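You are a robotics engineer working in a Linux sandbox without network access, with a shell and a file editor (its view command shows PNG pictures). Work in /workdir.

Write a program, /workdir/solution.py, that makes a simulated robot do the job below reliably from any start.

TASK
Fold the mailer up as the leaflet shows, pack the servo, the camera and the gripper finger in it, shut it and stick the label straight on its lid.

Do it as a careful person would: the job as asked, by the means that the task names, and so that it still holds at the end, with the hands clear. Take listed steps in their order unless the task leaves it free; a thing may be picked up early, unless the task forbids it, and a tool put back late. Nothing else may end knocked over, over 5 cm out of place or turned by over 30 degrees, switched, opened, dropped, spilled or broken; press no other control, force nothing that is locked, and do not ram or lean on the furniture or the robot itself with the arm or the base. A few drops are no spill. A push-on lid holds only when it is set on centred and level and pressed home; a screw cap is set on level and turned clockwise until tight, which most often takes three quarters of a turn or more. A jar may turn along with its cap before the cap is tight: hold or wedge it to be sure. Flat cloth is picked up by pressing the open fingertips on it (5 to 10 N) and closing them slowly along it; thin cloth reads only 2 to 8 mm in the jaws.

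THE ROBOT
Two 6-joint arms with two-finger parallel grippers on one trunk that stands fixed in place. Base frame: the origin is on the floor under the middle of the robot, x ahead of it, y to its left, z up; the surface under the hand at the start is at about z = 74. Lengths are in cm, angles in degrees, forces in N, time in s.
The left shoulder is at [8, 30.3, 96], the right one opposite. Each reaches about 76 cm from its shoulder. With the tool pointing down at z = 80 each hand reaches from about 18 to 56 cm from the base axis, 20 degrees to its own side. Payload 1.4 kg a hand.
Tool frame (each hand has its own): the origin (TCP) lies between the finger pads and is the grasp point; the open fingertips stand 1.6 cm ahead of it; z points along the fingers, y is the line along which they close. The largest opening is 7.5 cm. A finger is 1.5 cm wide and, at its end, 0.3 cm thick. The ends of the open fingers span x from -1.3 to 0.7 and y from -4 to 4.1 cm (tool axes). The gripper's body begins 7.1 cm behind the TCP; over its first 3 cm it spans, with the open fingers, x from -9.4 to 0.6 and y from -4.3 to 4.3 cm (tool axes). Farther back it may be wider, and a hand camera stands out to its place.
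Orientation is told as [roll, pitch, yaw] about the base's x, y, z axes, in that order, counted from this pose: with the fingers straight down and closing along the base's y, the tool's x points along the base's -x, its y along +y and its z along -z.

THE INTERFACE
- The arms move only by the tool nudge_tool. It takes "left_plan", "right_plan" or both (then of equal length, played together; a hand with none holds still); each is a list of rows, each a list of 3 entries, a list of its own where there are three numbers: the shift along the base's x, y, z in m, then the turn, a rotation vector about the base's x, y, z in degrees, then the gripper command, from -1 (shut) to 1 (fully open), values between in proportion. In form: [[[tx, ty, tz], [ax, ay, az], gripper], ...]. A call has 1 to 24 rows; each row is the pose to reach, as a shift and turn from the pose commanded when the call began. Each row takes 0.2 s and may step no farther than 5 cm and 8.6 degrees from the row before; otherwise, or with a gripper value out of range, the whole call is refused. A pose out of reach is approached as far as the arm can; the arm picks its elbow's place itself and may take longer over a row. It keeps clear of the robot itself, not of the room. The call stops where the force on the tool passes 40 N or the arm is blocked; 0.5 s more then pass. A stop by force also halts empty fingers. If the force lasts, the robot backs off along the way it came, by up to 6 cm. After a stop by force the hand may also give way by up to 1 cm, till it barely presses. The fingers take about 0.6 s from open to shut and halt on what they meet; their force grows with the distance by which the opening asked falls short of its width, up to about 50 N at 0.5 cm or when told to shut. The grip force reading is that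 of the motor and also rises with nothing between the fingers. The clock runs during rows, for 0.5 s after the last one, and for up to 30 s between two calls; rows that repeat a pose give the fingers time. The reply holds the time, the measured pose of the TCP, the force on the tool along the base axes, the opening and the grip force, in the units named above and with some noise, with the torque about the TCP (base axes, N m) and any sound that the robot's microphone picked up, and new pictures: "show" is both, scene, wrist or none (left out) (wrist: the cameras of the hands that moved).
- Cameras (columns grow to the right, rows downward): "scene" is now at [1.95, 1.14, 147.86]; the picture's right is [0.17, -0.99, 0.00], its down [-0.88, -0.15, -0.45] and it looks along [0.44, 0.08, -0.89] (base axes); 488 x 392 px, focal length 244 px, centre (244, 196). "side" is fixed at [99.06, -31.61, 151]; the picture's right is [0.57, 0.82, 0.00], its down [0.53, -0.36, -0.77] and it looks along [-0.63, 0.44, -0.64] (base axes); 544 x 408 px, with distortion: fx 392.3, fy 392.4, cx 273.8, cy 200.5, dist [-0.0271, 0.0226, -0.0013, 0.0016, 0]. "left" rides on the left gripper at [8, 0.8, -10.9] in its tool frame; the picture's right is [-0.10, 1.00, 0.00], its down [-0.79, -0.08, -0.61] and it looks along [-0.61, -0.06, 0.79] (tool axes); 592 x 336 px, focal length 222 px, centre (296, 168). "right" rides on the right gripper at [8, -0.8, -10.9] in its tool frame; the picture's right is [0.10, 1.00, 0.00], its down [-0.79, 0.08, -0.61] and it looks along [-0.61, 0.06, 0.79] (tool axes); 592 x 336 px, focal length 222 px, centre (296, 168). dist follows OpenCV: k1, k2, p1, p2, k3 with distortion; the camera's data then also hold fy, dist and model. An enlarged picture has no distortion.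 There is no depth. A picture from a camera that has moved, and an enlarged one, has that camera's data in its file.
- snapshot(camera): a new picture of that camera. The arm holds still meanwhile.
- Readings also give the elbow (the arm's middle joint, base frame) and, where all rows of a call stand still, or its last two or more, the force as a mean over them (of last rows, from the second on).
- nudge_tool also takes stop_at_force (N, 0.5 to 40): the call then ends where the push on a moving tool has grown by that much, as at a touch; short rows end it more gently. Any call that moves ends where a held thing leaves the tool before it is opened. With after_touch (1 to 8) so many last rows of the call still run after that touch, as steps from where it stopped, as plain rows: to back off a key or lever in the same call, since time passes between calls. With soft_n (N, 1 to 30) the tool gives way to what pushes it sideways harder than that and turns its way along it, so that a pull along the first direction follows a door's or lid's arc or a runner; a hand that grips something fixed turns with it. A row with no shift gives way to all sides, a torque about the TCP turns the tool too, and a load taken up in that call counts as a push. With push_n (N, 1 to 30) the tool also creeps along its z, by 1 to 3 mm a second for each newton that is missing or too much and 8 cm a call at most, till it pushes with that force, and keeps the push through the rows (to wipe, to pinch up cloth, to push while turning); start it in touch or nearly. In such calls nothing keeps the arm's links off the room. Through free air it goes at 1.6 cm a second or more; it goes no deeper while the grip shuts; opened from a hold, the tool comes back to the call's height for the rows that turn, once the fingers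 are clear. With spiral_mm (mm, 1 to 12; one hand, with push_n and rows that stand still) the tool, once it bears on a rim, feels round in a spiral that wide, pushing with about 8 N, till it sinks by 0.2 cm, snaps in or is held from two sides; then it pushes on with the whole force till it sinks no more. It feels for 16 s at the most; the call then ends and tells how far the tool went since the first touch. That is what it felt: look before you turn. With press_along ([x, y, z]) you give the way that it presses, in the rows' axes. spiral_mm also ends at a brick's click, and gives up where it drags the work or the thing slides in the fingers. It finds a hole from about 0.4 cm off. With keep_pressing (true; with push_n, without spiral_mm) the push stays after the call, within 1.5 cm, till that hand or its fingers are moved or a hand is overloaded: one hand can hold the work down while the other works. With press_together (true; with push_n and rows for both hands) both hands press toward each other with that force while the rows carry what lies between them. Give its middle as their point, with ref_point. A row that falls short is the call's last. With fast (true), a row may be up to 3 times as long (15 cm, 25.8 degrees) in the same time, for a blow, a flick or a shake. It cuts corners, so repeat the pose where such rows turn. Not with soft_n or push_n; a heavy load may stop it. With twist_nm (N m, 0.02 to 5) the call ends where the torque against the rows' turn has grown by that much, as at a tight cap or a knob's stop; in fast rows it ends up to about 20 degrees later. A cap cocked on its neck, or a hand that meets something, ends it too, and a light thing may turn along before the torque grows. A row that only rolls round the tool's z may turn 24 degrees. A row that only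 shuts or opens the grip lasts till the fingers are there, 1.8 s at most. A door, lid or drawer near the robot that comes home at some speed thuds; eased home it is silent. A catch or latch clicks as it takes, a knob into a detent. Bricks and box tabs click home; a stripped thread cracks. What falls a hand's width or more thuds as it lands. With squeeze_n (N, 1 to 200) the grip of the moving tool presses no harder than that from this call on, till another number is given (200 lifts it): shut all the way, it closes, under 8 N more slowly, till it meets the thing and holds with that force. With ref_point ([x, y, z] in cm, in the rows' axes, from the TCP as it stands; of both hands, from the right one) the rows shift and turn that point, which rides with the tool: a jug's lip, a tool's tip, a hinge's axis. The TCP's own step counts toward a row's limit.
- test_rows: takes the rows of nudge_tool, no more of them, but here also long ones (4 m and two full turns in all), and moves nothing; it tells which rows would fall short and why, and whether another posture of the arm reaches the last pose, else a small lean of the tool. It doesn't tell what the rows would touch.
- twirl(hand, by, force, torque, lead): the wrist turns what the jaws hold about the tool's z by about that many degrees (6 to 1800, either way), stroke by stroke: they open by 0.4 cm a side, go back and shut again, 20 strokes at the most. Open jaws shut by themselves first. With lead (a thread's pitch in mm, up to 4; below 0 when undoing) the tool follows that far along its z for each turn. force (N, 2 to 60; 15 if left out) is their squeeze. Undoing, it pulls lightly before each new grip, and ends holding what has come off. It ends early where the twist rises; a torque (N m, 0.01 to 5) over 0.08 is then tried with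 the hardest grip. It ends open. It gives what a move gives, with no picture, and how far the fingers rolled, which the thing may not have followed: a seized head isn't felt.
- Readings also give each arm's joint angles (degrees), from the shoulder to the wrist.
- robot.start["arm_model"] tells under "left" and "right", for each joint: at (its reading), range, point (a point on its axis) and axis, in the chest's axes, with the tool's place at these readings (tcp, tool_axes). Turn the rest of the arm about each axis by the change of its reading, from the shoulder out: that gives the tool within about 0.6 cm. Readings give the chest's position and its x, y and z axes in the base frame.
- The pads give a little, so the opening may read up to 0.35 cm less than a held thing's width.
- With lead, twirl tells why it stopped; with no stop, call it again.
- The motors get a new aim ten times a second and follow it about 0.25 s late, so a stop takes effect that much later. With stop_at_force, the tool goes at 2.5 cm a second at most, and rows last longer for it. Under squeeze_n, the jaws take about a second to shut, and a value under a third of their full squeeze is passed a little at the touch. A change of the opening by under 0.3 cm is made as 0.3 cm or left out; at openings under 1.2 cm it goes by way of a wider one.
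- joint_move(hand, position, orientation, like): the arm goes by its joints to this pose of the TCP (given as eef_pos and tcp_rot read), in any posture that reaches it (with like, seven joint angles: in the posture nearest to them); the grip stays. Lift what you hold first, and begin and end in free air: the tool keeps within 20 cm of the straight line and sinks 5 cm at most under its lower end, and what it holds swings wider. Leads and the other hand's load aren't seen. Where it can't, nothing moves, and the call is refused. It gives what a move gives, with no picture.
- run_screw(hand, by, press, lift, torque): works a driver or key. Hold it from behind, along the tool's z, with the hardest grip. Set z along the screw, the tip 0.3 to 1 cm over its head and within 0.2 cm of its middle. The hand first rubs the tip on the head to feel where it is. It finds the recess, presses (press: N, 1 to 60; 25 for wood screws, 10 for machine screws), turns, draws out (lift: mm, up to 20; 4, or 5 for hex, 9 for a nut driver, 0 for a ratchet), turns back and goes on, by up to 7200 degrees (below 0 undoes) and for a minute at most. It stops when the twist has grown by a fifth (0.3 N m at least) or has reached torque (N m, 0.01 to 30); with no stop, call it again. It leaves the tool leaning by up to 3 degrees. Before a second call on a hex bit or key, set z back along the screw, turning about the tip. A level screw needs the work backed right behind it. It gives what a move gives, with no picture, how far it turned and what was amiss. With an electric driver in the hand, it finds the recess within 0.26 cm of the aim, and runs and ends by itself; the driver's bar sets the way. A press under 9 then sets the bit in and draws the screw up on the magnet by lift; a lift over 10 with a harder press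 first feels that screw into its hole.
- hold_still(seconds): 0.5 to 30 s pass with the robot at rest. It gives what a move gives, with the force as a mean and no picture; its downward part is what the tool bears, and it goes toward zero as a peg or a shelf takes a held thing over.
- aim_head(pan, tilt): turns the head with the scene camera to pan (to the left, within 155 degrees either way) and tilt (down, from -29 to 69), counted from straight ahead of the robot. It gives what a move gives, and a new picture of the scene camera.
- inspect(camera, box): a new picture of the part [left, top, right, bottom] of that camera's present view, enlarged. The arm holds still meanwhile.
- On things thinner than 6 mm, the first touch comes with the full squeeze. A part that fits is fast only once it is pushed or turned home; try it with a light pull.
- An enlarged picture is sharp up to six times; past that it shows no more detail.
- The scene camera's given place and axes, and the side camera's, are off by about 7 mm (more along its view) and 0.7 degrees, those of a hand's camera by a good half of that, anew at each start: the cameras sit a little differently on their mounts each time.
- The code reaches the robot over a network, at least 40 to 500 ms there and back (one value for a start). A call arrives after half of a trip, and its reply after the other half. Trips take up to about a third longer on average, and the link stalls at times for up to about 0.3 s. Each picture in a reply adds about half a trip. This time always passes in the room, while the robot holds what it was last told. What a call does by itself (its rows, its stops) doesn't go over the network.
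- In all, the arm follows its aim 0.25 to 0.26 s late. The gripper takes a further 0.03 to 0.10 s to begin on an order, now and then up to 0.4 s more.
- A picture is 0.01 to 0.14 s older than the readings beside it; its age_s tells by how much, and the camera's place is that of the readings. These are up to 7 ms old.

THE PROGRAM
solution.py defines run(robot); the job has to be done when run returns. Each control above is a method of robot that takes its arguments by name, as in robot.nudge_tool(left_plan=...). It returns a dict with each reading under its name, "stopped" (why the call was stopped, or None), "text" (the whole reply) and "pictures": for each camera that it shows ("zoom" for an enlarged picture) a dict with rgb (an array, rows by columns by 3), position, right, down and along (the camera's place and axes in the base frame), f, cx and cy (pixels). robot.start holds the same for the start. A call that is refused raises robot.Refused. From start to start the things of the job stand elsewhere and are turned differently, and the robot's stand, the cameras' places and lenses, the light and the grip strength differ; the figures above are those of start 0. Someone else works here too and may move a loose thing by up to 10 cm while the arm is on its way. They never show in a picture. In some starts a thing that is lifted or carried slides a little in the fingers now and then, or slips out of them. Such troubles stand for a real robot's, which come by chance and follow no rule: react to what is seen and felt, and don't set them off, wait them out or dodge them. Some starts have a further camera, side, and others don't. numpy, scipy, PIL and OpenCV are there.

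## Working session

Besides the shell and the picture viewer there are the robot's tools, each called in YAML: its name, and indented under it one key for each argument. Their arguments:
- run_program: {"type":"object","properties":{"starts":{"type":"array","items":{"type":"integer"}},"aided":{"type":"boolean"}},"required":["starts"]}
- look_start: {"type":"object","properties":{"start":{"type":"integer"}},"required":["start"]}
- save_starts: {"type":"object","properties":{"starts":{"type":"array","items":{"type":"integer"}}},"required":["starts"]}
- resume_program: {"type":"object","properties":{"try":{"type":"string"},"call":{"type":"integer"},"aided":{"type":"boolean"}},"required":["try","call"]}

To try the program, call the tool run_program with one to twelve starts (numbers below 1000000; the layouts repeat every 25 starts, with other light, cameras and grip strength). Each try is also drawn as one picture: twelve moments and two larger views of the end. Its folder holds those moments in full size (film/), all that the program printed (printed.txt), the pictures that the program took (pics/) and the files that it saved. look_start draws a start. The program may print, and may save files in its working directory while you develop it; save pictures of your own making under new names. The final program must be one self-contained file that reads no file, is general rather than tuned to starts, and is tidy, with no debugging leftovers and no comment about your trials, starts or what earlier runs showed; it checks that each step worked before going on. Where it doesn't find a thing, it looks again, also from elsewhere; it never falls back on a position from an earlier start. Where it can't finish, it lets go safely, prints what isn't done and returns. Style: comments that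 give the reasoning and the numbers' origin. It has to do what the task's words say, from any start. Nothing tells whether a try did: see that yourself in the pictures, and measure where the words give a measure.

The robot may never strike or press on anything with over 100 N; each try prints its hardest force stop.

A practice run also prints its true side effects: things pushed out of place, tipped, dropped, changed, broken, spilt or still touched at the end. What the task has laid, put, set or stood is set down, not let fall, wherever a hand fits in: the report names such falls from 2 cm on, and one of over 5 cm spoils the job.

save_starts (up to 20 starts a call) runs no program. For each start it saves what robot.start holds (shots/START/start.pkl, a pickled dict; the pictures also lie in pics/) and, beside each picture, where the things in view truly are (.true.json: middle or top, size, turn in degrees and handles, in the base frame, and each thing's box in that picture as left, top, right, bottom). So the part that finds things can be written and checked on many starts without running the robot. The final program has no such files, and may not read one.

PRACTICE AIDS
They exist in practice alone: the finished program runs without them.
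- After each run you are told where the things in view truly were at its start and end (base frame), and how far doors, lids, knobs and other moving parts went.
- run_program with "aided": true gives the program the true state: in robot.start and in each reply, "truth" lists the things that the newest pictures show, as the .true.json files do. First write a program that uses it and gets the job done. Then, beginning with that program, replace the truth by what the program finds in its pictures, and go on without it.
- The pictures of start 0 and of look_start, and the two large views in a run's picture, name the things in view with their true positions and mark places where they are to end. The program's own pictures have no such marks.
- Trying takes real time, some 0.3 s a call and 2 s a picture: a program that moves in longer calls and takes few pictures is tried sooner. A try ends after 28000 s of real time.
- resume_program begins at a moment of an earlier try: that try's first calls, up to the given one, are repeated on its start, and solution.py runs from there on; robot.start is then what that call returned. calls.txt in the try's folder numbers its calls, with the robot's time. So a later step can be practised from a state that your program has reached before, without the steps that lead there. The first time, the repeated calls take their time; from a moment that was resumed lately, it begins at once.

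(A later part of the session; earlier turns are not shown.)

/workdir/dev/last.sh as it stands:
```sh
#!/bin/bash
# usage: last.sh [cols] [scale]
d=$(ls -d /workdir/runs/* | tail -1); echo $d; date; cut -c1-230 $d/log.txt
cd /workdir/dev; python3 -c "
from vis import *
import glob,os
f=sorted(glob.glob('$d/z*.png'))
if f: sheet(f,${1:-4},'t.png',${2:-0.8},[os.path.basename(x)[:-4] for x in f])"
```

```bash
cd /workdir/src && cat p5.py
```

```text
# ---------------------------------------------------------------- folding

# A crease springs back to a little over half of the angle that it was bent by, and takes
# 2 to 4 N at a panel's edge. The pushes below are these forces along the panel's arc.
PALM = vec(0.6, 0, -7.1)    # where the gripper's body meets the root of the fingers


def each(part, value):
    return {f'{h} {part}': value for h in HANDS}


class Folder(Dragger):
    """Folds the blank into an open box."""

    def pinch(self, hand, goal, least=0.1):
        """Shuts the fingers and checks that there is card between them; card reads 0.2."""
        self.go(**{hand: goal}, hold=2)
        self.check_grip(hand, least)

    def check_grip(self, hand, least=0.1):
        if self.arms.gap(hand) < least:
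            raise Failed(f'the {hand} hand has no card between its fingers')

    def check_bent(self, least, *names):
        for name in names:
            if self.folds[name] < least:
                raise Failed(f'the {name} stands at only {self.folds[name]:.0f} degrees')

    def check_follows(self, *hands, most=2.2):
        for hand in hands:
            if norm(self.arms.miss(hand)) > most:
                raise Failed(f'the {hand} hand is held up')

    def side_of_finger(self, hand, u, v, z, push=(0, 0), gap=2, out=8):
        """The inner finger's tip at u to this hand's side, pushing (inward, upward)."""
        s, R = SIDE[hand], lean(hand, out)
        return self.at([s * u, v, z], R, gap, [-s * push[0], 0, push[1]], vec(0, s * np.sign(R[0, 1]) * gap / 2, 1.6))

    def bend_inner_walls(self):
        """Squeezes the blank between its two ends, so that friction lifts them, and bends them to 43 degrees.

        No finger gets under flat card. While both ends are held the blank is set on its place.
        """
        def edge(h, u, z, push=(0, 0)):
            return self.side_of_finger(h, u, 0, z, push)

        def arc(angle):
            across = min(3.5, angle / 8)
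            push = 11 * cos(angle) + across * sin(angle), -11 * sin(angle) + across * cos(angle)
            return 17 + 6.6 * cos(angle), 6.8 * sin(angle), push

        loose = each('inner', (0, 60))
        self.approach(lambda: {h: [edge(h, 25.4, 12), edge(h, 25.4, 3)] for h in HANDS}, loose, step=4.5)
        if min(self.folds[name] for name in loose) < 8:
            self.both(edge, [(25.4, 1.2)])
            self.both(edge, [(25.4, 0, (0, -2.5))], step=0.4)
            self.both(edge, [(23.9, 0, (2, -2.5)), (23.6, 0, (11, -2))], step=0.5, ramp=1.5)
            self.both(edge, map(arc, range(3, 22, 3)), step=0.5)
            self.M = self.work
            self.both(edge, [arc(21)], step=1, swing=2)
            self.both(edge, map(arc, (24, 27, 30, 34, 38, 42, 46, 50)), step=0.5)
            self.both(edge, [(22.3, 4.6, (2, 0)), (25.4, 4)], step=1)
        # Squeezed in a row, one wall bends more than the other: pushed from behind, both come out alike.
        self.both(edge, [(25.4, 0.4), (23.6, 0.5, (1.5, 0)), (22.6, 2.4, (2.5, 0.5)), (20.6, 3.8, (3, 0.5)),
                         (18.2, 4.4, (3, 0))], step=1, hold=1)
        self.both(edge, [(20.5, 4.4, (1.5, 0)), (23, 4), (25, 5)], step=1.5)
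        self.folds.update(each('inner', 43))
        self.both(edge, [(25, 10)])
        self.look(loose)
        self.check_bent(32, *loose)

    def fold_back_ears(self):
        """Lifts both back ears by friction, then gets under them and lays them over on the back wall."""
        def edge(h, u, z, push=(0, 0), gap=2, out=8):
            return self.side_of_finger(h, u, 9, z, push, gap, out)

        def arc(angle):
            push = np.interp(angle, [0, 15, 25, 40], [7.5, 7.5, 5.5, 3.5]), np.interp(angle, [0, 6, 30], [-1, 0.3, 0.5])
            return 9.49 + 5.6 * cos(angle), 5.8 * sin(angle), push

        def behind(angle, push):
            return (9.49 + 4.3 * cos(angle) + 0.5 * sin(angle), 0.14 + 4.3 * sin(angle) - 0.5 * cos(angle),
                    (push * sin(angle), push * cos(angle)), 0, np.interp(angle, [45, 110], [8, 20]))

        loose = each('back ear', (0, 110))
        self.approach(lambda: {h: [edge(h, 17, 11)] for h in HANDS}, loose)
        if min(self.folds[name] for name in loose) < 70:
            self.both(edge, [(16.6, 1.2)])
            self.both(edge, [(16.6, 0, (0, -2.5))], step=0.4)
            self.both(edge, [(15.3, 0, (2, -2.5)), (15.1, 0, (7.5, -2))], step=0.5, ramp=1.5)
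            self.both(edge, map(arc, (3, 6, 9, 12, 15, 18, 21, 25, 30, 35, 40)), step=0.5)
            self.both(edge, [(15, 3.5, (0.5, 0)), (17, 3)], step=1)
            self.both(edge, [(16.5, 3, (0, 0), 0), (16.3, 0.3, (0, 0), 0)], step=1.5)
            self.both(edge, [(15, 0.4, (1.5, 0), 0), (14.4, 1.3, (2, 0.3), 0), (13.3, 2.4, (1.8, 0.5), 0),
                             (11.8, 3.6, (1.8, 0.4), 0)], step=0.7)
            self.both(edge, [behind(a, 2 + (a - 90) / 160) for a in (90, 110, 130, 150, 162, 172)], step=1, hold=2)
            self.both(edge, [behind(a, f) for a, f in ((160, 2), (140, 1.3), (120, 0.7), (100, 0), (80, 0))]
                      + [(13, 11, (0, 0), 0), (20, 12, (0, 0), 0)], step=2)
            self.folds.update(each('back ear', 90))
            self.look(loose)
        self.check_bent(70, *loose)

    def raise_front_wall(self):
        """The left hand presses the floor down; the right one lifts the front wall and bends it far over."""
        def holder(z=CARD, push=(0, 0, 0)):
            return self.at([-2.5, 3, z], lean('left', 30), 0, push)

        def edge(v, z, push=(0, 0), gap=2):
            R = lean('right', 0, 7, 90)
            return self.at([2.2, v, z], R, gap, [0, *push], vec(0, -np.sign(R[1, 1]) * gap / 2, 1.6))

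        def arc(angle):
            return edge(-6.15 - 6.65 * cos(angle), 6.8 * sin(angle),
                        (np.interp(angle, [0, 15, 25], [14, 14, 11]), np.interp(angle, [0, 10, 20], [-1, 0.5, 1])))

        def behind(angle, push):
            normal = vec(0, sin(angle), cos(angle))
            point = vec(np.interp(angle, [60, 110], [2.2, 4.5]), -6.15 - 5.6 * cos(angle), 0.14 + 5.6 * sin(angle))
            R = lean('right', np.interp(angle, [60, 110], [0, 25]), np.interp(angle, [60, 150], [7, 3]), 90)
            return self.at(point - 0.45 * normal, R, 0, push * normal)

        def against(path, **how):
            """The holder leans against most of the push, or its soft arm would give way."""
            self.go(right=path, left=[holder().but(push=-20 * Z - 0.8 * a.push * [1, 1, 0]) for a in path], **how)

        loose = {'front': (0, 90)}
        self.approach(lambda: dict(left=[holder(10)], right=[edge(-13, 12)]), loose)
        if self.folds['front'] < 60:
            self.go(left=holder(1.5), right=[edge(-14.2, 8), edge(-14.2, 1.2)])
            self.go(left=[holder(CARD, -2 * Z), holder(CARD, -20 * Z)], right=edge(-14.2, 0, (0, -2.5)), step=0.5, ramp=3)
            if self.folds['front'] < 15:
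                against([edge(-13, 0, (2, -2.5)), edge(-12.8, 0, (14, -2))], step=0.5, ramp=1.5)
                against([arc(a) for a in range(3, 25, 3)], step=0.5)
                against([edge(-12.8, 2.2, (1, 0)), edge(-14.2, 2)], step=1, ramp=3)
            # The wall now stands a centimetre off the table, and the fingers take it lower down.
            against([edge(-13.8, 2, gap=0), edge(-13.7, 0, (0, -1), 0)], step=1)
            against([edge(-13, 0, (3, -1), 0), edge(-12.7, 0.9, (5, 0.5), 0), edge(-11.7, 2.5, (4.5, 1.5), 0),
                     edge(-10.4, 3.8, (4, 1.5), 0)], step=0.7)
            against([behind(a, np.interp(a, [65, 135, 150], [3.3, 4.5, 9])) for a in (65, 90, 115, 135, 148)],
                    step=1.2, hold=2)
            against([behind(a, f) for a, f in ((135, 3), (110, 1.5), (85, 0), (65, 0))], step=2)
            self.folds['front'] = 78
        self.go(right=self.at([9, -10, 12], lean('right', 20, 5, 90), 0), left=[holder(), holder(10)], ramp=5)
        self.look(loose)
        self.check_bent(60, 'front')
        self.folds['front'] = 78

    def fold_front_ear(self, hand):
        """The other hand holds the front wall while this one swings its ear round against it."""
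        other, s, name = OTHER[hand], SIDE[hand], f'{hand} front ear'
        tilt = 90 - 79

        def clamp(gap, push=(0, 0, 0)):
            point = vec(-s * 6, -6.15 - 5.3 * sin(tilt), 0.14 + 5.3 * cos(tilt))
            return self.at(point, lean(other, 22, tilt, 90), gap, push, TCP)

        def behind(angle, push=0, off=0.9):
            wall = self.M @ about(vec(0, -6.15, 0.14), U, tilt)
            along, normal = vec(s * cos(angle), sin(angle), 0), vec(-s * sin(angle), cos(angle), 0)
            R = lean(hand, np.interp(angle, [0, 90, 170], [32, 30, 20]), np.interp(angle, [0, 90, 160], [0, -5, -10]),
                     np.interp(angle, [60, 140], [90, 0]))
            return aim(wall, vec(s * 9.49, -6.15, 3.6) + 4 * along - off * normal, R, 0, push * normal)

        def against(path, **how):
            self.go(**{hand: path, other: [clamp(0).but(push=-13 * Z - 0.8 * a.push * [1, 1, 0]) for a in path]}, **how)

        self.approach(lambda: {other: [clamp(4.5).but(back=7)], hand: [behind(-3, off=2.2).but(back=10)]})
        self.go(**{other: clamp(4.5)})
        self.pinch(other, clamp(0))
        # Meanwhile the box goes back to where the hands reach all of it, with 4 cm of table before it.
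        self.M = flat(max(38.5, self.edge + 10.2), self.work[1, 3], -90)
        self.go(**{other: clamp(0), hand: behind(-3, off=2.2).but(back=10)}, step=1.2, swing=2, hold=1)
        self.go(**{other: clamp(0, -13 * Z)}, ramp=3, trim=0.6)
        self.look()
        against([behind(-3, off=2.2).but(back=7), behind(-3, off=2.2)])
        against([behind(a, np.interp(a, [-3, 12, 170], [0, 2, 2.5])) for a in range(0, 169, 12)], step=1.5, hold=2)
        self.check_follows(hand)
        against([behind(a, f) for a, f in ((165, 2), (150, 1.5), (135, 1), (120, 0.6), (105, 0), (90, 0))], step=2)
        self.folds[name] = 92
        self.go(**{hand: [behind(90, off=1.4), behind(90, off=1.4).but(back=9)], other: clamp(0)}, ramp=4)
        self.go(**{other: clamp(2.5)}, hold=1)
        self.go(**{other: clamp(2.5).but(back=7)})

    def back_ear(self, hand, wall, attitude, gap, push=0):
        """Astride a back ear, with the back wall at the angle `wall`; at attitude 90 along the wall's normal."""
        frame = self.M @ about(vec(0, 6.15, 0.14), U, wall)
        return aim(frame, [SIDE[hand] * 9.45, 9.5, 4.3], lean(hand, 0, attitude - 90), gap, tip=TCP).but(push=-push * Z)

    def raise_back_wall(self):
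        """Raises the back wall by its ears, the right hand halfway and the left one fully; the left holds on."""
        def take(hand, wall, attitude):
            self.go(**{hand: self.back_ear(hand, wall, attitude, 3.5)})
            self.pinch(hand, self.back_ear(hand, wall, attitude, 0))

        def hover(hand, wall, attitude):
            return self.back_ear(hand, wall, attitude + 8, 3.5).but(back=5)

        aside = {h: self.at([SIDE[h] * 19, -3, 14], lean(h, 15, 15), 3.5) for h in HANDS}
        self.go(**aside, step=4)
        self.look({'back': (0, 70)})
        if self.folds['back'] < 25:
            start, half = self.folds['back'], 42
            # Farther from the robot, the hand must lean to reach.
            attitude = 90 + np.clip(2.5 * (self.M[0, 3] - 39) + 0.6 * self.M[1, 3], 0, 14)
            self.approach(lambda: dict(right=hover('right', start, attitude)))
            take('right', start, attitude)
            self.go(right=[self.back_ear('right', a, attitude, 0, 4) for a in np.linspace(start, half, 6)[1:]], step=1.5)
            self.folds['back'] = half
            self.go(left=hover('left', half, 47))
            take('left', half, 47)
            self.go(right=self.back_ear('right', half, attitude, 3), left=self.back_ear('left', half, 47, 0, 4), hold=1)
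            self.go(right=[self.back_ear('right', half, 70, 3.5).but(back=6), aside['right']])
        else:
            half = self.folds['back']
            self.go(left=hover('left', half, 47))
            take('left', half, 47)
        self.go(left=[self.back_ear('left', a, 47, 0, 5) for a in np.linspace(half, 92, 6)[1:]], step=1.5)
        self.go(left=self.back_ear('left', 92, 47, 0, 12), ramp=3)
        self.folds['back'] = 90
        self.check_grip('left')

    def raise_side_wall(self, hand):
        """Pulls an outer wall up by its inner wall; let go, it rests at about 40 degrees."""
        s = SIDE[hand]

        def inner(wall, slope, gap, push=0, beyond=0):
            radius = 3.9 + beyond
            R = lean(hand, 90 - slope)
            R = turn(R[:, 1] * np.sign(R[0, 1]), 30) @ R
            point = s * (9.83 + 7.4 * cos(wall) + radius * cos(slope)), -1.5, 0.15 + 7.4 * sin(wall) + radius * sin(slope)
            return self.at(point, R, gap, [-s * push * sin(wall), 0, push * cos(wall)])

        # The lower finger comes down 2 cm beyond the inner wall's edge, and then goes under it.
        outward = s * self.M[:3, 0]
        self.approach(lambda: {hand: inner(0, 65, 5, beyond=7).but(2.5 * outward)}, {f'{hand} wall': (0, 50)})
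        if self.folds[f'{hand} wall'] < 22:
            self.go(**{hand: [inner(0, 60, 5).but(3 * outward), inner(0, 58, 5, beyond=-0.8)]}, step=2)
            self.pinch(hand, inner(0, 62, 0, beyond=-0.5))
            self.go(**{hand: [inner(w, a, 0, 2.5, -0.5) for w, a in ((20, 70), (45, 82), (62, 92), (76, 100))]},
                    step=1.5, hold=2)
            self.check_grip(hand)
            self.go(**{hand: inner(48, 85, 0)}, step=1.5)
            self.go(**{hand: inner(48, 85, 3)})
            self.folds.update({f'{hand} wall': 38, f'{hand} inner': 39})
        self.go(**{hand: inner(48, 85, 3, beyond=5)})

    def roll_inner_wall(self, hand):
        """One finger pushes the outer wall up while the other rolls the inner wall over the ears."""
        s = SIDE[hand]

        def tips(inside, outside, push=(0, 0), v=2.8, near=45):
            span, middle = np.subtract(outside, inside), np.add(outside, inside) / 2
            R = lean(hand, -heading(span))
            R = turn(R[:, 1] * np.sign(R[0, 1]), near) @ R
            return self.at([s * middle[0], v, middle[1]], R, min(7.5, norm(span)), [-s * push[0], 0, push[1]])

        def rolled(angle, outside, push):
            return tips((9.5 + 4.3 * cos(angle) + 0.2 * sin(angle), 6.9 + 4.3 * sin(angle) - 0.2 * cos(angle)),
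                        outside, push)

        self.go(**{hand: [tips((19.5, 16), (22, 15.5), v=1, near=35), tips((19.5, 8), (22, 7.3))]})
        self.go(**{hand: [tips((15.5, 8.3), (20.5, 6), (0.5, 0)), tips((12, 9.1), (17.2, 5.5), (1.3, 0))]}, step=1.5)
        self.folds.update({f'{hand} wall': 80, f'{hand} inner': 60})
        self.go(**{hand: tips((9, 9.4), (14.2, 5.7), (2, -0.5))}, step=1.5)
        self.go(**{hand: tips((6.8, 9.2), (11.6, 5.4), (2.5, -1))}, step=1.5)
        for waypoint in ((160, (10.4, 4.6), (3, -2)), (180, (10, 4.2), (3, -3)), (200, (10, 3.8), (3, -3)),
                         (220, (10, 3.3), (3, -3)), (240, (10, 3), (2.5, -4)), (255, (10, 2.8), (2, -4))):
            self.go(**{hand: rolled(*waypoint)}, step=1, hold=1)
            self.check_follows(hand)
        self.folds.update({f'{hand} wall': 90, f'{hand} rim': 90, f'{hand} inner': 90})

    def seat_inner_wall(self, hand):
        """The palm presses the wall's top down, with the fingers shut on it, till the tabs click home."""
        s = SIDE[hand]

        def palm(z, gap, push, near=54):
            return self.at([s * 9.5, -3.2, z], lean(hand, 0, near), gap, [-s, 0, -push], PALM)

        self.arms.heard = ''
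        self.go(**{hand: palm(7.3, 1.7, 10, 52)}, step=0.5, hold=1)
        # The squeeze levers the ears down. Rocking makes the fingers slide, so that the card slips down between them.
        for squeeze in (13, 13, 13, 13, 13, 20, 8, 8, 30, 13, 8, 13):
            with suppress(Stopped):
                self.go(**{hand: [palm(7.1, 0, 26, near) for near in (54, 48, 60, 48, 60, 54)]}, swing=3, ramp=3,
                        options=dict(squeeze_n=squeeze))
            if 'click' in self.arms.heard:
                break
        with suppress(Stopped):
            self.go(**{hand: palm(7.1, 1.5, 24)}, hold=4, ramp=3)
        self.go(**{hand: palm(7.5, 2.5, 0)}, ramp=5, options=dict(squeeze_n=200))
        if 'click' not in self.arms.heard:
            raise Failed(f'the {hand} wall\'s tabs did not click home')
        self.folds.update({'front': 90, f'{hand} front ear': 90, f'{hand} back ear': 90})

    def side_wall(self, hand, gap, push=0, z=4.5, v=-1):
        return self.at([SIDE[hand] * 9.5, v, z], lean(hand, 0, 25), gap, [0, 0, -push], TCP)

    def change_holder(self):
        """The right hand takes over holding the box, by the wall that it has just locked."""
        self.go(right=self.side_wall('right', 2.5))
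        self.pinch('right', self.side_wall('right', 0), 0.6)
        self.go(right=self.side_wall('right', 0, 10), left=self.back_ear('left', 92, 47, 0), ramp=4)
        self.go(left=self.back_ear('left', 92, 47, 2.5), hold=1)
        self.go(left=[self.arms.aim['left'].but(shift=6.5 * Z), self.at([-20, -3, 14], lean('left', 15, 25), 3.5)])

    def hold_right_wall(self):
        if self.arms.aim['right'].gap > 0:
            self.approach(lambda: dict(right=self.side_wall('right', 3.5, z=11, v=-4)))
            self.go(right=self.side_wall('right', 3.5))
            self.pinch('right', self.side_wall('right', 0), 0.6)
            self.go(right=self.side_wall('right', 0, 10), ramp=4)

    def slide_box(self):
        """The lid is shut best a little farther from the robot, so both hands slide the box there."""
        self.go(left=self.side_wall('left', 2.5), right=self.side_wall('right', 0), ramp=4)
        self.pinch('left', self.side_wall('left', 0), 0.6)
        self.M = flat(44, np.clip(self.M[1, 3], -1, 2), -90)
        self.both(self.side_wall, [(0,)], step=1.2, swing=2)
        self.both(self.side_wall, [(0,)], trim=0.8, hold=1)
        self.both(self.side_wall, [(3,)], hold=1)
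        self.both(self.side_wall, [(3, 0, 12, -4.5)])
```

```bash
cd /workdir/src && cat p6.py harness.py; cat last.sh ctx.sh off.py
```

```text
# ---------------------------------------------------------------- packing, shutting, labelling

TRIES = 3           # for each step
LID_TOP = 6.9       # of the shut lid
# The right arm's postures, as joint angles, with its fingers level and with them pointing down.
WRIST_LEVEL, WRIST_DOWN = (10, 10, 140, -50, 12, 105), (20, 27, 99, 30, 70, -61)
LABEL_U = 2.5       # where the leaflet shows the label on the lid, its long side from front to back


def on_lid(lid, back=0, lift=0):
    """A point `back` from the lid's front crease and `lift` over it, with the lid that far down from upright."""
    return vec(0, 6.15, 6.95) + (11.94 - back) * vec(0, -sin(lid), cos(lid)) + lift * vec(0, cos(lid), sin(lid))


def on_flap(lid, bend, radius):
    return on_lid(lid) + radius * vec(0, -sin(lid + bend), cos(lid + bend))


class Job(Folder):
    """Packs the box, shuts it and labels it."""

    def pack(self, name):
        u = BERTHS[name][0]
        for _ in range(5):
            self.park()
            self.look()
            self.find_spare(name, self.spares[name][:2, 3])
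            if np.all(np.abs(apply(inv(self.M), self.spares[name][:3, 3])[:2]) < (9, 6)):
                return
            way = self.packing_grip(name, self.spares[name])
            if way is None:
                self.set_aside(name, footprint(self.M, [box(-20, 20, -14, 14)]))
            elif self.take(name, way):
                break
        else:
            raise Failed(f'the {name} could not be taken')
        _, near, v = way

        def berth(side=u):
            return self.M @ flat(side, v, 0, CARD)

        # Low over the table for as long as can be; then over the side wall, 7.1 high, and in.
        self.carry(over(berth(-17), near, 0, 3.5, -2), swing=8)
        self.look()
        self.carry([over(berth(-16), near, 0, 8.3, -2.5), over(berth(0.8 * u), near, 0, 8.3, -2.5),
                    over(berth(), near, 0, 3, -0.6)], step=2.5)
        gap = self.set_down(berth(), near)
        self.spares[name] = berth() @ inv(grip_frame(name, np.eye(4), way[0]))
        self.go(left=[over(berth(0.8 * u), near, gap, 9, -2.5), over(berth(-15), near, gap, 12, -4)])

    def check_packed(self):
        """All three must lie inside; one that is seen elsewhere on the table is packed again."""
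        self.park()
        view = self.zoom(self.M[:3, 3] + 2 * Z, 15)
        for name in SPARES:
            if spot_spare(view, name, self.M[:2, 3] - 11, self.M[:2, 3] + 11)[0] < 1.6:
                self.pack(name)

    def wing(self, hand, bend, gap, back=0, push=0, lid=0, out=42):
        s = SIDE[hand]
        frame = self.M @ about(vec(0, 6.15, 6.95), U, lid)
        point = s * (8.72 + 4.4 * cos(bend)), 6.15 - 4.4 * sin(bend), 15.1
        return aim(frame, point, turn(Z, -s * bend) @ lean(hand, out, 0, 90), gap, tip=TCP).but(back=back, push=-push * Z)

    def bend_wings(self):
        """Both hands turn the wings in, and by them lower the lid till they enter the box."""
        self.go(**{h: self.at([SIDE[h] * 21, 2, 22], lean(h, 35, 0, 70), 3.5) for h in HANDS}, step=4.5, swing=8)
        self.approach(lambda: {h: self.wing(h, 0, 3.5, 7) for h in HANDS})
        self.both(self.wing, [(0, 3.5)])
        self.both(self.wing, [(0, 0)], hold=2)
        for hand in HANDS:
            self.check_grip(hand)
        self.both(self.wing, [(bend, 0, 0, 1) for bend in (20, 35, 55, 70, 82, 94)], step=1.5)
        self.folds.update(each('wing', 90))
        self.both(self.wing, [(94, 0, 0, 2.5, lid) for lid in (5, 10, 15, 20, 25, 30, 34, 38)], step=1.5)
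        self.folds['lid'] = 38
        self.check_follows(*HANDS)

    def backstop(self, push=0, off=0, z=4.5, u=1):
        """The left hand behind the back wall, which keeps the box from sliding away."""
        return self.at([u, 6.75 + off, z], lean('left', 45, -10, 90), 0, [0, -push, 0])

    def bend_flap(self):
        """The right hand takes the tuck flap from the side and bends it down; the left lets go of its wing."""
        def flap(lid, bend, gap, back=0, push=(0, 0)):
            along = vec(0, -sin(lid + bend), cos(lid + bend))
            dip = np.interp(lid + bend, [38, 65, 100], [4.5, 3, 1.5])
            R = turn(Z, -1.5 * back) @ tool(vec(-cos(dip), 0, -sin(dip)), along)
            return self.at(on_flap(lid, bend, 3.6) + (8.3 + back) * U, R, gap, [0, push[0], -push[1]], TCP)

        def let_go(hand):
            self.go(**{hand: self.wing(hand, 90, 1.5, lid=38)}, hold=1)
            self.go(**{hand: self.wing(hand, 90, 1.5, 3.3, lid=38, out=34)})

        self.go(right=self.wing('right', 91, 0, lid=38), left=self.wing('left', 93, 0, push=5, lid=38))
        let_go('right')
        self.go(right=self.at([16, -7, 15], lean('right', 25, 50, 20), 3))
        self.go(right=self.arms.by_joints('right', flap(38, 0, 3, 6), WRIST_LEVEL))
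        self.go(right=flap(38, 0, 3))
        self.pinch('right', flap(38, 0, 0))
        self.go(right=flap(38, 0, 0, push=(0, 1)), left=self.wing('left', 91, 0, lid=38))
        let_go('left')
        self.go(left=[self.at([-16, -7, 14], lean('left', 25, 45, 25), 3), self.at([-15, 7, 12], lean('left', 35, 0, 80), 0),
                      self.backstop(0, 1.5, 8, -1.5), self.backstop(0, 0.8), self.backstop(0, 0.1)])
        for lid, bend, push in ((40, 22, 2), (42, 50, 2), (42, 75, 2), (42, 104, 2), (40, 75, 1), (38, 52, 0)):
            self.go(right=flap(lid, bend, 0, push=(push, push / 2)), left=self.backstop(0.8 * push),
                    step=1.5, hold=1, trim=0.6)
        self.check_grip('right')
        self.go(right=flap(37, 49, 2.5), left=self.backstop(0, 0.3), hold=2)
        self.go(right=flap(37, 49, 2.5, 8))
        self.folds.update(lid=35, flap=46)

    def look_at_lid(self):
        """The lid stands edge on to the scene camera, so the right hand looks from the side.

        Tells whether the flap's tip is behind the front wall.
        """
        self.go(right=self.arms.by_joints('right', self.at([21, -4, 19], lean('right', 14, 12, 90), 7.5), WRIST_DOWN))
        self.look()
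        self.folds = likeliest_folds(self.snap('right'), self.M, self.folds, {'lid': (24, 90), 'flap': (12, 126)})
        tip = on_flap(self.folds['lid'], self.folds['flap'], 6.16)
        return tip[1] > -7 and tip[2] < 8

    def tuck_flap(self):
        """One finger on the flap and one on the lid steer the flap behind the front wall."""
        def astride(lid, bend, radius=4.3, lift=0, push=(0, 0), more=0):
            lower = on_flap(lid, bend, radius) + (0.14 + more) * vec(0, cos(lid + bend), sin(lid + bend))
            span = on_lid(lid, 2.6, 0.14 + lift + more) - lower
            gap, near = min(7.5, norm(span)), max(12, heading(span[1:]))
            return self.at(lower + vec(1, gap / 2 * cos(near), gap / 2 * sin(near)), lean('right', 12, near, 90),
                           gap, [0, push[0], -push[1]])

        for _ in range(3):
            if self.look_at_lid():
                return
            lid, bend = self.folds['lid'], self.folds['flap']
            if lid > 58:
                raise Failed('the flap lies outside the front wall')
            self.go(right=astride(lid, bend, lift=2).but(back=5), left=self.backstop(0, 0.1))
            self.go(right=astride(lid, bend, lift=2).but(back=1), trim=0.6)
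            for low, flap, *more in ((38, 50, 4.3, 2, (0, 0.5)), (41, 65, 4.3, 1.5, (0.5, 1.5)),
                                     (44, 80, 4.3, 0.8, (1.5, 2.5)), (46, 95, 4.3, 0.3, (2.5, 2.5)),
                                     (48, 108, 4.3, 0, (3, 2.5)), (51, 118, 4.3, 0, (2.5, 2.5)), (58, 118, 4.2, 0, (2, 3)),
                                     (64, 116, 3.9, 0, (2, 3)), (70, 112, 3.3, 0, (2, 3))):
                self.go(right=astride(max(low, lid), flap, *more), left=self.backstop(0.6 * more[2][0]),
                        step=0.7, hold=1, trim=0.6)
            self.go(right=astride(70, 112, 3.3, more=0.8), left=self.backstop(0, 0.5), hold=2)
            self.go(right=astride(70, 112, 3.3, more=1.5).but(back=5, shift=6 * Z))
            self.folds.update(lid=64, flap=108)
        raise Failed('the flap does not go behind the front wall')

    def press_lid(self):
        def finger(lid, push, lift=0):
            return self.at(on_lid(lid, 2, 0) + vec(1, 0, 0.2 + lift), lean('right', 20, 10, 90), 0, [0, 0, -push])

        lid = self.folds['lid']
        self.go(right=[finger(lid, 0, 6), finger(lid, 0, 1)], left=self.backstop(0, 0.5))
        self.go(right=[finger(max(lid, low), push) for low, push in ((72, 2), (80, 4), (88, 6), (90, 15))], step=0.7, hold=2)
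        self.folds.update(lid=90, flap=90)
        shut = self.arms.miss('right')[2] < 0.4
        self.go(right=[finger(90, 0), finger(90, 0, 6)], left=[self.backstop(0, 1), self.backstop(0, 1.5, 10, -5)], ramp=5)
        self.go(left=self.at([-19, -4, 17], lean('left', 20, 20, 70), 2), step=4.5)
        if not (self.look_at_lid() and shut and self.folds['lid'] > 83):
            raise Failed('the lid is not shut')
        self.folds.update(lid=90, flap=90)

    def take_label(self):
        """The lower finger lifts the label's free end; then the fingers shut on it and peel it off."""
        def low(v, z, gap):
            return aim(self.label, vec(0, v, z) + gap / 2 * vec(0, cos(33), sin(33)), lean('right', 0, 33, 90), gap)

        for _ in range(3):
            self.find_label()
            self.go(right=[low(-6, 11, 4), low(-6.5, 4, 4)], step=4.5, swing=8, hold=1)
            # The hand's own camera tells where the label lies to the fingers, also in height.
            seen, share = fit_label(self.snap('right'), self.label, 0.1)
            if share > 0.4:
                break
            self.go(right=low(-6, 11, 4))
            self.park('right')
        else:
            raise Failed('the hand\'s camera does not see the label')
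        self.label = seen
        self.go(right=low(-5.4, -1.2, 4))
        self.go(right=low(-5.2, -1.2, 4), trim=0.8)
        self.go(right=low(-3.3, -1.2, 4), step=0.5, trim=0.6)
        self.go(right=[low(-3.1, -0.3, 4), low(-2.6, 0.4, 4)], step=0.3, trim=0.6)
        self.go(right=[low(-2.5, 0.4, gap) for gap in (3.3, 2.6, 2, 1.4, 0.8, 0)], hold=2, trim=0.3)
        self.go(right=[low(v, z, 0) for v, z in ((-2.2, 1.5), (-1.3, 3), (-0.3, 4.5), (0.5, 6))], step=0.5)
        self.go(right=low(0.5, 10, 0), step=1.5)

    def stick_label(self):
        """Lays the label's far end on the lid, pins it there with the left hand, lets go and dabs it down."""
        def holding(v, z, gap=0):
            return self.at(vec(LABEL_U, v, LID_TOP + z) + gap / 2 * vec(0, cos(68), sin(68)), lean('right', 0, 68, 90), gap)

        def dab(v, z, push=0, u=LABEL_U):
            return self.at([u, v, LID_TOP + z], lean('left', 30, -5, 90), 0, [0, 0, -push])

        self.go(right=self.at([18, -3, 18], lean('right', 0, 45, 90), 0))
        self.look()
        self.approach(lambda: dict(right=holding(-1.8, 6), left=dab(5, 7, u=-5)))
        self.go(right=holding(-1.8, 4), trim=0.8)
        for v, z in ((-1.75, 2.4), (-2.05, 1.3), (-2.15, 0.6)):
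            self.go(right=holding(v, z), step=0.4, trim=0.6)
        self.go(left=[dab(3, 3), dab(3, 0.5)], step=1.5)
        self.go(left=dab(3, 0, 4), step=0.3, hold=1)
        self.go(right=holding(-2.15, 0.6, 1), hold=2)
        self.go(right=holding(-5.5, 0.9, 1), step=0.5)
        self.go(right=self.at([12, -7, 13], lean('right', 0, 50, 90), 1), step=2)
        # Wiping would drag the box along.
        last = 3
        for v in (0.5, -1.5, -3.2):
            self.go(left=[dab(last, 1), dab(v, 1), dab(v, 0, 6)], step=1, ramp=3, hold=1)
            last = v
        self.go(left=[dab(last, 0), dab(last, 5), dab(0, 9, u=-15)])
        self.park()
        frame, share = fit_label(self.zoom(apply(self.M, [0, 0, LID_TOP]), 13), self.M @ pose([LABEL_U, 0, LID_TOP]), 0.003)
        if share < 0.4:
            raise Failed('the label is not on the lid')

    def back_off(self):
        """Takes all force off, puts back a spare that is held, and draws both hands back along their fingers."""
        for hand in HANDS:
            self.arms.aim[hand] = Aim(self.arms.true(hand), self.arms.aim[hand].gap)
        with suppress(Failed):
            self.put_back()
        for hand in HANDS:
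            now = self.arms.aim[hand]
            loose = now.but(gap=min(7.5, self.arms.gap(hand) + 1.2))
            with suppress(Failed):
                self.go(**{hand: loose}, hold=2, options=dict(squeeze_n=200))
        for hand in HANDS:
            now = self.arms.aim[hand]
            for way in (now.but(back=5), now.but(back=5, shift=6 * Z)) if now.T[2, 3] < TABLE + 20 else ():
                with suppress(Failed):
                    self.go(**{hand: way})
        with suppress(Failed):
            self.park()

    def steps(self):
        """What is to be done, each with the moves that do it. A step that fails is begun anew."""
        def side(hand):
            return [partial(move, hand) for move in (self.raise_side_wall, self.roll_inner_wall, self.seat_inner_wall)]

        return [('measuring the blank', [self.calibrate]), ('finding the things', [self.survey]),
                ('laying the blank straight', [self.lay_straight]),
                ('bending the inner walls', [self.bend_inner_walls]),
                ('folding the back ears', [self.fold_back_ears]),
                ('raising the front wall', [self.raise_front_wall]),
                *((f'folding the {h} front ear', [partial(self.fold_front_ear, h)]) for h in HANDS[::-1]),
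                ('folding the right side', [self.raise_back_wall, *side('right'), self.change_holder]),
                ('folding the left side', [self.hold_right_wall, *side('left'), self.slide_box]),
                *((f'packing the {name}', [partial(self.pack, name)]) for name in SPARES),
                ('checking what is packed', [self.check_packed]),
                ('bending the wings', [self.bend_wings]), ('bending the flap', [self.bend_flap]),
                ('shutting the lid', [self.tuck_flap, self.press_lid]), ('sticking the label on', [self.take_label, self.stick_label])]


def run(robot):
    job = Job(robot)
    steps = job.steps()
    for done, (what, moves) in enumerate(steps):
        for _ in range(TRIES):
            try:
                for move in moves:
                    move()
                break
            except (Failed, robot.Refused) as trouble:
                print(f'Trouble in {what}: {trouble}.')
                with suppress(robot.Refused):
                    job.back_off()
        else:
            print('Not done: ' + ', '.join(what for what, _ in steps[done:]) + '.')
            return
    print('The mailer is folded, packed, shut and labelled.')


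# ======== development harness
import pickle,glob,os,time,traceback,sys
np.set_printoptions(legacy='1.25',suppress=True,precision=1,linewidth=250)
LOG=open('log.txt','w',buffering=1)
def log(*a): print(*a,file=LOG)
SHORT={'mailer front wall':'F','mailer back wall':'B','mailer lid':'lid','mailer tuck flap':'flap'}
MINE={'front':'F','back':'B','lid':'lid','flap':'flap'}
for sd in HANDS:
    for a,m,b_ in (('front ear','front ear','fe'),('back ear','back ear','be'),('outer wall','wall','o'),('wall top','rim','t'),('inner wall','inner','i'),('lid wing','wing','w')):
        SHORT[f'mailer {sd} {a}']=MINE[f'{sd} {m}']=sd[0].upper()+b_
class Proxy:
    def __init__(s,robot,n=0): s.robot=robot; s.start=robot.start; s.Refused=robot.Refused; s.n=n; s.truth={}; s.shown={}; s.t=0; s.pics=[]; s.text=''
    def __getattr__(s,name):
        def f(**k):
            r=getattr(s.robot,name)(**k); s.n+=1; s.t=r.get('t',s.t)
            for t in r.get('truth') or []: s.truth[t['name']]=t
            s.text=' '.join(l[:110] for l in r['text'].split('\n') if l and not l.startswith(('t:','left_','right_','chest','head','left joints allow','right joints allow','truth','taken','stops so')) and 'times; it has' not in l and 'Enlarged' not in l)
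            for c,p in (r.get('pictures') or {}).items(): s.pics.append((s.n,c,p))
            return r
        return f
    def news(s):
        o=''
        for k,t in s.truth.items():
            if k in SHORT:
                if abs(t['now']-s.shown.get(k,0))>2.5: s.shown[k]=t['now']; o+=f" {SHORT[k]}={t['now']:.0f}"
            elif k in ('mailer','label',*SPARES):
                v=vec(*t['centre'],t['yaw']/4,t['tilt']/4)
                if np.abs(v-s.shown.get(k,0)).max()>0.35: s.shown[k]=v; o+=f" {k[:3].upper()}({v[0]:.1f},{v[1]:.1f},{v[2]-74:.1f},{t['yaw']:.0f}"+(f",t{t['tilt']})" if t['tilt'] else ')')
        return o
def caller():
    names=[f.name for f in traceback.extract_stack() if f.name not in ('go','both','against','<lambda>','caller','look','approach','pinch','carry','dev_run','run','<module>','attempt','take_','step')]
    return names[-1][:14] if names else ''
def _go(self,**k):
    P=self.arms.robot
    try: return Bench.go(self,**k)
    finally:
        o=''; F=self.M if self.M is not None else AHEAD
        for h in HANDS:
            if h in k:
                R=F[:3,:3].T; f=lambda v,p:','.join(f'{x:.{p}f}' for x in v)
                o+=f" {h[0]}[{f(apply(inv(F)@self.arms.true(h),self.arms.aim[h].tip),1)}] e[{f(R@self.arms.miss(h),1)}] F[{f(R@self.arms.force(h),0)}] g{self.arms.gap(h):.2f}"
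        log(P.n,caller(),o.replace('-0.0','0').replace('0.0','0').replace('-0,','0,').replace('-0]','0]'),P.news(),P.text)
Job.go=_go
def _look(self,loose=None):
    P=self.arms.robot; moved=Bench.look(self,loose); t=P.truth.get('mailer')
    err=place(self.M)-[*t['centre'][:2],t['yaw']] if t else np.zeros(3); err[2]=wrap(err[2])
    log(P.n,'LOOK',place(self.M),'err',err,'n',self.dbg,'moved' if moved else '',{MINE[k]:round(self.folds.get(k,0)) for k in loose or ()} or '')
    return moved
_fit=fit_mailer
def fit_mailer(*a,**k):
    r=_fit(*a,**k); Job.dbg=r[2]; return r
Job.look=_look
_lal=Job.look_at_lid
def lal(self):
    r=_lal(self); log('   LID',self.folds['lid'],self.folds['flap'],r); return r
Job.look_at_lid=lal
_spot=spot_spare
def spot_spare(view,name,low,high):
    s,F=_spot(view,name,low,high); t=PROXY.truth.get(name)
    err=place(F)-[*t['centre'][:2],t['yaw']] if t else np.zeros(3); err[2]=wrap(err[2])
    log(PROXY.n,'SPOT',name,f'{s:.2f}',place(F),'err',err); return s,F
_fl=fit_label
def fit_label(view,frame,rise):
    F,s=_fl(view,frame,rise); t=PROXY.truth.get('label')
    log(PROXY.n,'LABEL',f'{s:.2f}',place(F),f'{F[2,3]:.2f}',(t['centre'],t['yaw']) if t else ''); return F,s
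_fr=fit_robot
def fit_robot(models,scene,shots,M):
    r=_fr(models,scene,shots,M); t=PROXY.truth.get('mailer')
    log('CAL',place(r[2]),(t['centre'],t['yaw']) if t else '',r[3],{h:models[h].at-r[0][h].at for h in HANDS}); return r
def dev_run(robot,resume=None,until=None,tries=1,shots=()):
    """resume: (run folder, step number)"""
    global PROXY
    first=(0,0); states={}; key=lambda k:k if isinstance(k,tuple) else (k,0)
    if resume:
        states=pickle.load(open(f'/workdir/runs/{resume[0]}/states.pkl','rb')); states={key(k):v for k,v in states.items()}; first=key(resume[1]); n,blob=states[first]; states={k:v for k,v in states.items() if k<=first}
        PROXY=Proxy(robot,n); job=Job.__new__(Job); d=pickle.loads(blob); arms=Arms.__new__(Arms); arms.__dict__=d.pop('arms'); job.__dict__=d; job.arms=arms; arms.robot=PROXY
        if 'left_eef_pos' in robot.start: arms.reply=robot.start
        def rebuild(cls,dd): o=cls.__new__(cls); o.__dict__=dd; return o
        arms.model={h:rebuild(Chain,c) for h,c in arms.model.items()}; arms.chain={h:rebuild(Chain,c) for h,c in arms.chain.items()}; arms.aim={h:rebuild(Aim,c) for h,c in arms.aim.items()}
        job.overview=job.overview and rebuild(View,job.overview)
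    else: PROXY=Proxy(robot); job=Job(PROXY)
    job.dbg=0
    def keep(i):
        d=dict(job.__dict__); a=dict(job.arms.__dict__); a.pop('robot'); a['reply']={k:v for k,v in a['reply'].items() if k!='pictures'}
        for k in ('model','chain','aim'): a[k]={h:v.__dict__ for h,v in a[k].items()}
        d['arms']=a; d['overview']=job.overview and job.overview.__dict__; d.pop('dbg',0)
        states[i]=(PROXY.n,pickle.dumps(d)); pickle.dump(states,open('states.pkl','wb'))
    del job.dbg
    try:
        for i,(what,moves) in enumerate(job.steps()):
            if i<first[0]: continue
            if i==until: keep((i,0)); break
            for k in range(tries):
                try:
                    for j,move in enumerate(moves):
                        if k==0 and (i,j)<first: continue
                        if k==0: keep((i,j))
                        log(f'=== {i},{j} {what} call {PROXY.n} t {PROXY.t:.0f}',time.strftime('%H:%M:%S'))
                        move()
                    break
                except (Failed,robot.Refused) as e:
                    log('FAILED',repr(e)); 
                    if k==tries-1: raise
                    job.back_off()
        log(f'=== end call {PROXY.n} t {PROXY.t:.0f}',time.strftime('%H:%M:%S'))
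    except Exception as e:
        log(traceback.format_exc()[-700:] if not isinstance(e,Failed) else ''); print('STOP',repr(e))
    log('STATE',' '.join(f"{SHORT[k]}={t['now']:.0f}" for k,t in PROXY.truth.items() if k in SHORT))
def shot(job,cam='side',margin=13,at=(0,0,4),name=''):
    P=job.arms.robot; pic=P.robot.snapshot(camera=cam)['pictures'][cam]; P.n+=1
    if cam in ('side','scene'):
        v=View(pic); c=v.project(apply(job.M,at)); h,w=pic['rgb'].shape[:2]; r=margin*v.f/norm(apply(job.M,at)-v.T[:3,3])
        b=[c[0]-r,c[1]-r*h/w,c[0]+r,c[1]+r*h/w]; pic=P.inspect(camera=cam,box=[int(max(x,0)) for x in b])['pictures']['zoom']
    cv2.imwrite(f'z{P.n:03d}_{cam}{name}.png',(255*(pic['rgb'][:,:,::-1]/255.)**0.65).astype(np.uint8))
#!/bin/bash
# usage: last.sh [n-th last run] [tail lines]
d=$(ls -d /workdir/runs/* | tail -${1:-1} | head -1); echo $d; date; cut -c1-210 $d/log.txt | tail -${2:-400}
cd /workdir/dev; python3 -c "
from vis import *
import glob,os
f=sorted(glob.glob('$d/z*.png'))
if f: sheet(f,min(len(f),${3:-3}),'/tmp/t.png',${4:-0.8},[os.path.basename(x)[:-4] for x in f])"
#!/bin/bash
# ctx.sh run pattern before after [width]
grep -E -B${3:-8} -A${4:-3} "$2" /workdir/runs/$1/log.txt | sed -E 's/ _go //; s/\(the readings are.*//; s/; the commanded.*//; s/a move ended early: //' | cut -c1-${5:-190}
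"""offline access to a run's pictures"""
import pickle,json,sys
from PIL import Image
exec(''.join(open(f'/workdir/src/p{i}.py').read() for i in range(7)))
np.set_printoptions(legacy='1.25',suppress=True,precision=1,linewidth=250)
def state(run,key):
    n,blob=pickle.load(open(f'/workdir/runs/{run}/states.pkl','rb'))[key]
    job=Job.__new__(Job); d=pickle.loads(blob); arms=Arms.__new__(Arms); arms.__dict__=d.pop('arms'); job.__dict__=d; job.arms=arms
    def rebuild(cls,dd): o=cls.__new__(cls); o.__dict__=dd; return o
    arms.model={h:rebuild(Chain,c) for h,c in arms.model.items()}; arms.chain={h:rebuild(Chain,c) for h,c in arms.chain.items()}; arms.aim={h:rebuild(Aim,c) for h,c in arms.aim.items()}
    job.overview=job.overview and rebuild(View,job.overview); return job
def pic(job,run,name,like=None):
    p=json.load(open(f'/workdir/runs/{run}/pics/{name}.json')); p['rgb']=np.array(Image.open(f'/workdir/runs/{run}/pics/{name}.png').convert('RGB'))
    cam=name.split('_')[1]; cam='scene' if cam=='zoom' else cam
    v=View(p); v.rgb=p['rgb']; v.T=v.given@job.mount[cam]
    if cam in HANDS:
        s=SIDE[cam]; C=pose([8,-0.8*s,-10.9],np.c_[unit([0.1*s,1,0]),unit([-0.79,0.08*s,-0.61]),unit([-0.61,0.06*s,0.79])])
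        m=job.arms.model[cam]; q=m.solve(v.given@inv(C),m.at if like is None else np.array(like,float),100)[0]
        v.T=job.arms.chain[cam].forward(q)@inv(m.forward(q))@v.T
    return v
def draw(v,M,folds,zoom=2):
    c=v.colours(); im=v.rgb.copy(); im[c['card']]=im[c['card']]//2+[120,0,0]; im[c['table']]=im[c['table']]//2+[0,100,0]
    im=cv2.resize(im,None,fx=zoom,fy=zoom)
    for T,o in zip(folded(M,folds),OUTLINES): cv2.polylines(im,[np.round(v.project(apply(T,raised(o,0)))*zoom).astype(np.int32)],True,(255,255,0))
    return im[:,:,::-1]
```

```bash
cd /workdir/runs && ls 080_start0 | head -20; grep -h -o "FAILED.*" 0[5-8]*/log.txt | cut -c1-420 | sort | uniq -c | sort -rn | head -20; sed -n 1,3p 080_start0/calls.txt | cut -c1-400; grep -h "stop" 080_start16/calls.txt | head -3 | cut -c1-600
```

```text
calls.txt
film
film.png
log.txt
pics
printed.txt
solution.py
states.pkl
      6 FAILED Failed('the lid is not shut')
      2 FAILED Failed("the right wall's tabs did not click home")
      1 FAILED Stopped('a move ended early: stopped in row 3 (left hand): the force on the tool passed its limit at 40 N (the readings are from after the stop); the commanded pose is now the measured one')
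      1 FAILED Stopped('a move ended early: stopped in row 12 (left hand): the arm was blocked (hand on something outside); the commanded pose is now the measured one')
      1 FAILED Stopped('a move ended early: out of reach')
      1 FAILED Failed('the right hand has no card between its fingers')
      1 FAILED Failed('the left inner stands at only 7 degrees')
      1 FAILED Failed('the left inner stands at only 19 degrees')
      1 FAILED Failed('end')
      1 FAILED Failed('a move ended early: stopped in row 17 (right hand): the arm was blocked; the commanded pose is now the measured one')
      1 FAILED Failed('a move ended early: stopped in row 12 (left hand): the arm was blocked (hand on something outside); the commanded pose is now the measured one')
      1 FAILED Dropped('the camera slipped out')
1 2.7 s nudge_tool
2 4.0 s aim_head
3 5.1 s inspect
```

```bash
cd /workdir/src; ./ctx.sh 080_start0 "FAILED" 8 14 200
```

```text
16 LABEL 1.00 [ 41.6 -27.8 -99.3] 81.50 ([41.7, -27.7, 81.5], -99.0)
=== 2,0 laying the blank straight call 16 t 22 15:35:48
17 l[-29.1,11.6,7.4] e[0,-0.2,-0.1] F[0,1,1] g6.34  
18 SPOT camera 3.55 [39.1 36.8 30. ] err [  0.2   0.  179. ]
19 l[-29.2,11.7,2.9] e[0,-0.1,-0.1] F[-1,0,2] g6.34  CAM(39.0,33.5,0.9,-145) 
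20 l[-29.1,11.7,0.4] e[0.1,-0.1,0] F[0,0,1] g6.34  CAM(39.1,28.3,0.9,-134) 
21 l[-29.2,11.7,0.3] e[-0.1,-0.1,-0.1] F[1,-1,1] g3.52  
22 l[-29.2,11.8,4.0] e[-0.1,0,0.1] F[0,-1,-1] g00  
FAILED Dropped('the camera slipped out')
23 l[-29.3,11.9,4.1] e[0,0.1,0.1] F[-1,0,0] g1.22  
24 r[43.6,-8.6,25.4] e[-0.1,0,0] F[1,0,0] g1.22  
25 l[-28.6,10.3,8.8] e[-0.1,0,0] F[-1,-1,-1] g1.22  
26 l[-28.5,10.2,14.8] e[0,-0.1,0.1] F[0,-2,-1] g1.22  
27 l[-31.6,-2.1,26.1] e[-0.1,0,0.1] F[0,0,-2] g00 r[44.3,-8.5,25.9] e[0.1,0,-0.1] F[1,0,0] g00  
=== 2,0 laying the blank straight call 27 t 49 15:36:08
28 l[-29.2,11.8,7.3] e[0,-0.1,-0.1] F[0,1,1] g6.34  
29 SPOT camera 2.09 [43.1 47.1 10. ] err [  4.   18.8 144. ]
30 l[-29.2,11.7,13.5] e[0,-0.1,0] F[0,0,-2] g00  
31 l[-31.5,-2.2,26.1] e[0,-0.1,0.1] F[0,1,-1] g00  
32 SPOT camera 3.59 [39.2 28.2 46. ] err [   0.1   -0.1 -180. ]
33 l[-20.6,11.2,7.4] e[0,0,-0.1] F[-1,0,0] g6.27  
34 SPOT camera 3.56 [39.3 28.2 46. ] err [   0.2   -0.1 -180. ]
35 l[-20.6,11.3,3.0] e[0,0,0] F[-1,0,0] g6.27  
--
=== 16,1 shutting the lid call 293 t 516 15:51:50
294 l[0.9,7.2,4.3] e[-0.1,-0.1,-0.2] F[0,1,1] g00 r[0.8,-3.7,10.1] e[-0.2,-0.2,-0.1] F[1,0,1] g00  
295 r[0.8,-4.3,8.1] e[-0.2,-0.5,0.9] F[2,-2,22] g00  lid=83 flap=96 
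296 l[-5.0,8.4,10] e[0,0.1,0] F[1,3,0] g00 r[0.7,-4.0,13.0] e[-0.3,-0.2,-0.1] F[1,-1,0] g00  
297 l[-19.0,-4.0,17.1] e[0,0,0.1] F[0,2,0] g1.98  
298 r[20.8,-4.1,18.9] e[-0.2,-0.1,-0.1] F[0,2,0] g7.49  
299 LOOK [ 43.1   2.5 -80.4] err [ 0.  -0.1 -0.4] n 180  
   LID 90 90 True
FAILED Failed('the lid is not shut')
301 l[-19.0,-4.2,17.1] e[0,-0.2,0] F[0,1,1] g3.20  
302 r[20.7,-4.3,18.8] e[-0.1,-0.2,0] F[0,0,-1] g7.49  
303 l[-20.7,-5.7,21.6] e[0,0,0.2] F[0,-1,-1] g3.20  
304 l[-20.7,-5.7,27.2] e[0,-0.1,-0.3] F[0,-2,-2] g3.20  
305 l[-38.0,-12.0,25.9] e[-0.1,0,-0.1] F[1,-1,-1] g00 r[36.8,-24.9,26.0] e[-0.2,-0.2,0] F[0,1,0] g00  
=== 16,0 shutting the lid call 305 t 540 15:52:24
306 r[20.8,-4.2,18.7] e[-0.2,-0.2,-0.3] F[0,-3,0] g7.49  
307 LOOK [ 43.1   2.5 -80.4] err [ 0.  -0.1 -0.4] n 178  
   LID 84 90 True
=== 16,1 shutting the lid call 308 t 544 15:52:32
309 l[1.5,7.8,5.4] e[0.5,0.6,0.9] F[0,0,2] g00 r[0.9,-3.9,9.0] e[-0.1,-0.1,-0.2] F[0,0,1] g00  MAI(44.4,0.4,0.1,-86) SER(43.8,5.6,1.2,2) CAM(43.0,-0.3,1.2,-176) GRI(43.1,-4.5,1.2,178) 
310 r[1.2,-4.4,6.6] e[0.2,-0.6,-0.5] F[0,1,17] g00  lid=91 flap=88 
311 l[-5.2,8.1,9.8] e[-0.2,-0.1,-0.2] F[0,0,0] g00 r[0.9,-3.8,13.0] e[-0.1,0,-0.2] F[-1,0,-1] g00  MAI(44.2,0.4,0.1,-84) 
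312 l[-19.1,-4.1,17.0] e[-0.1,-0.1,0] F[0,2,1] g1.98  Rt=88 
```

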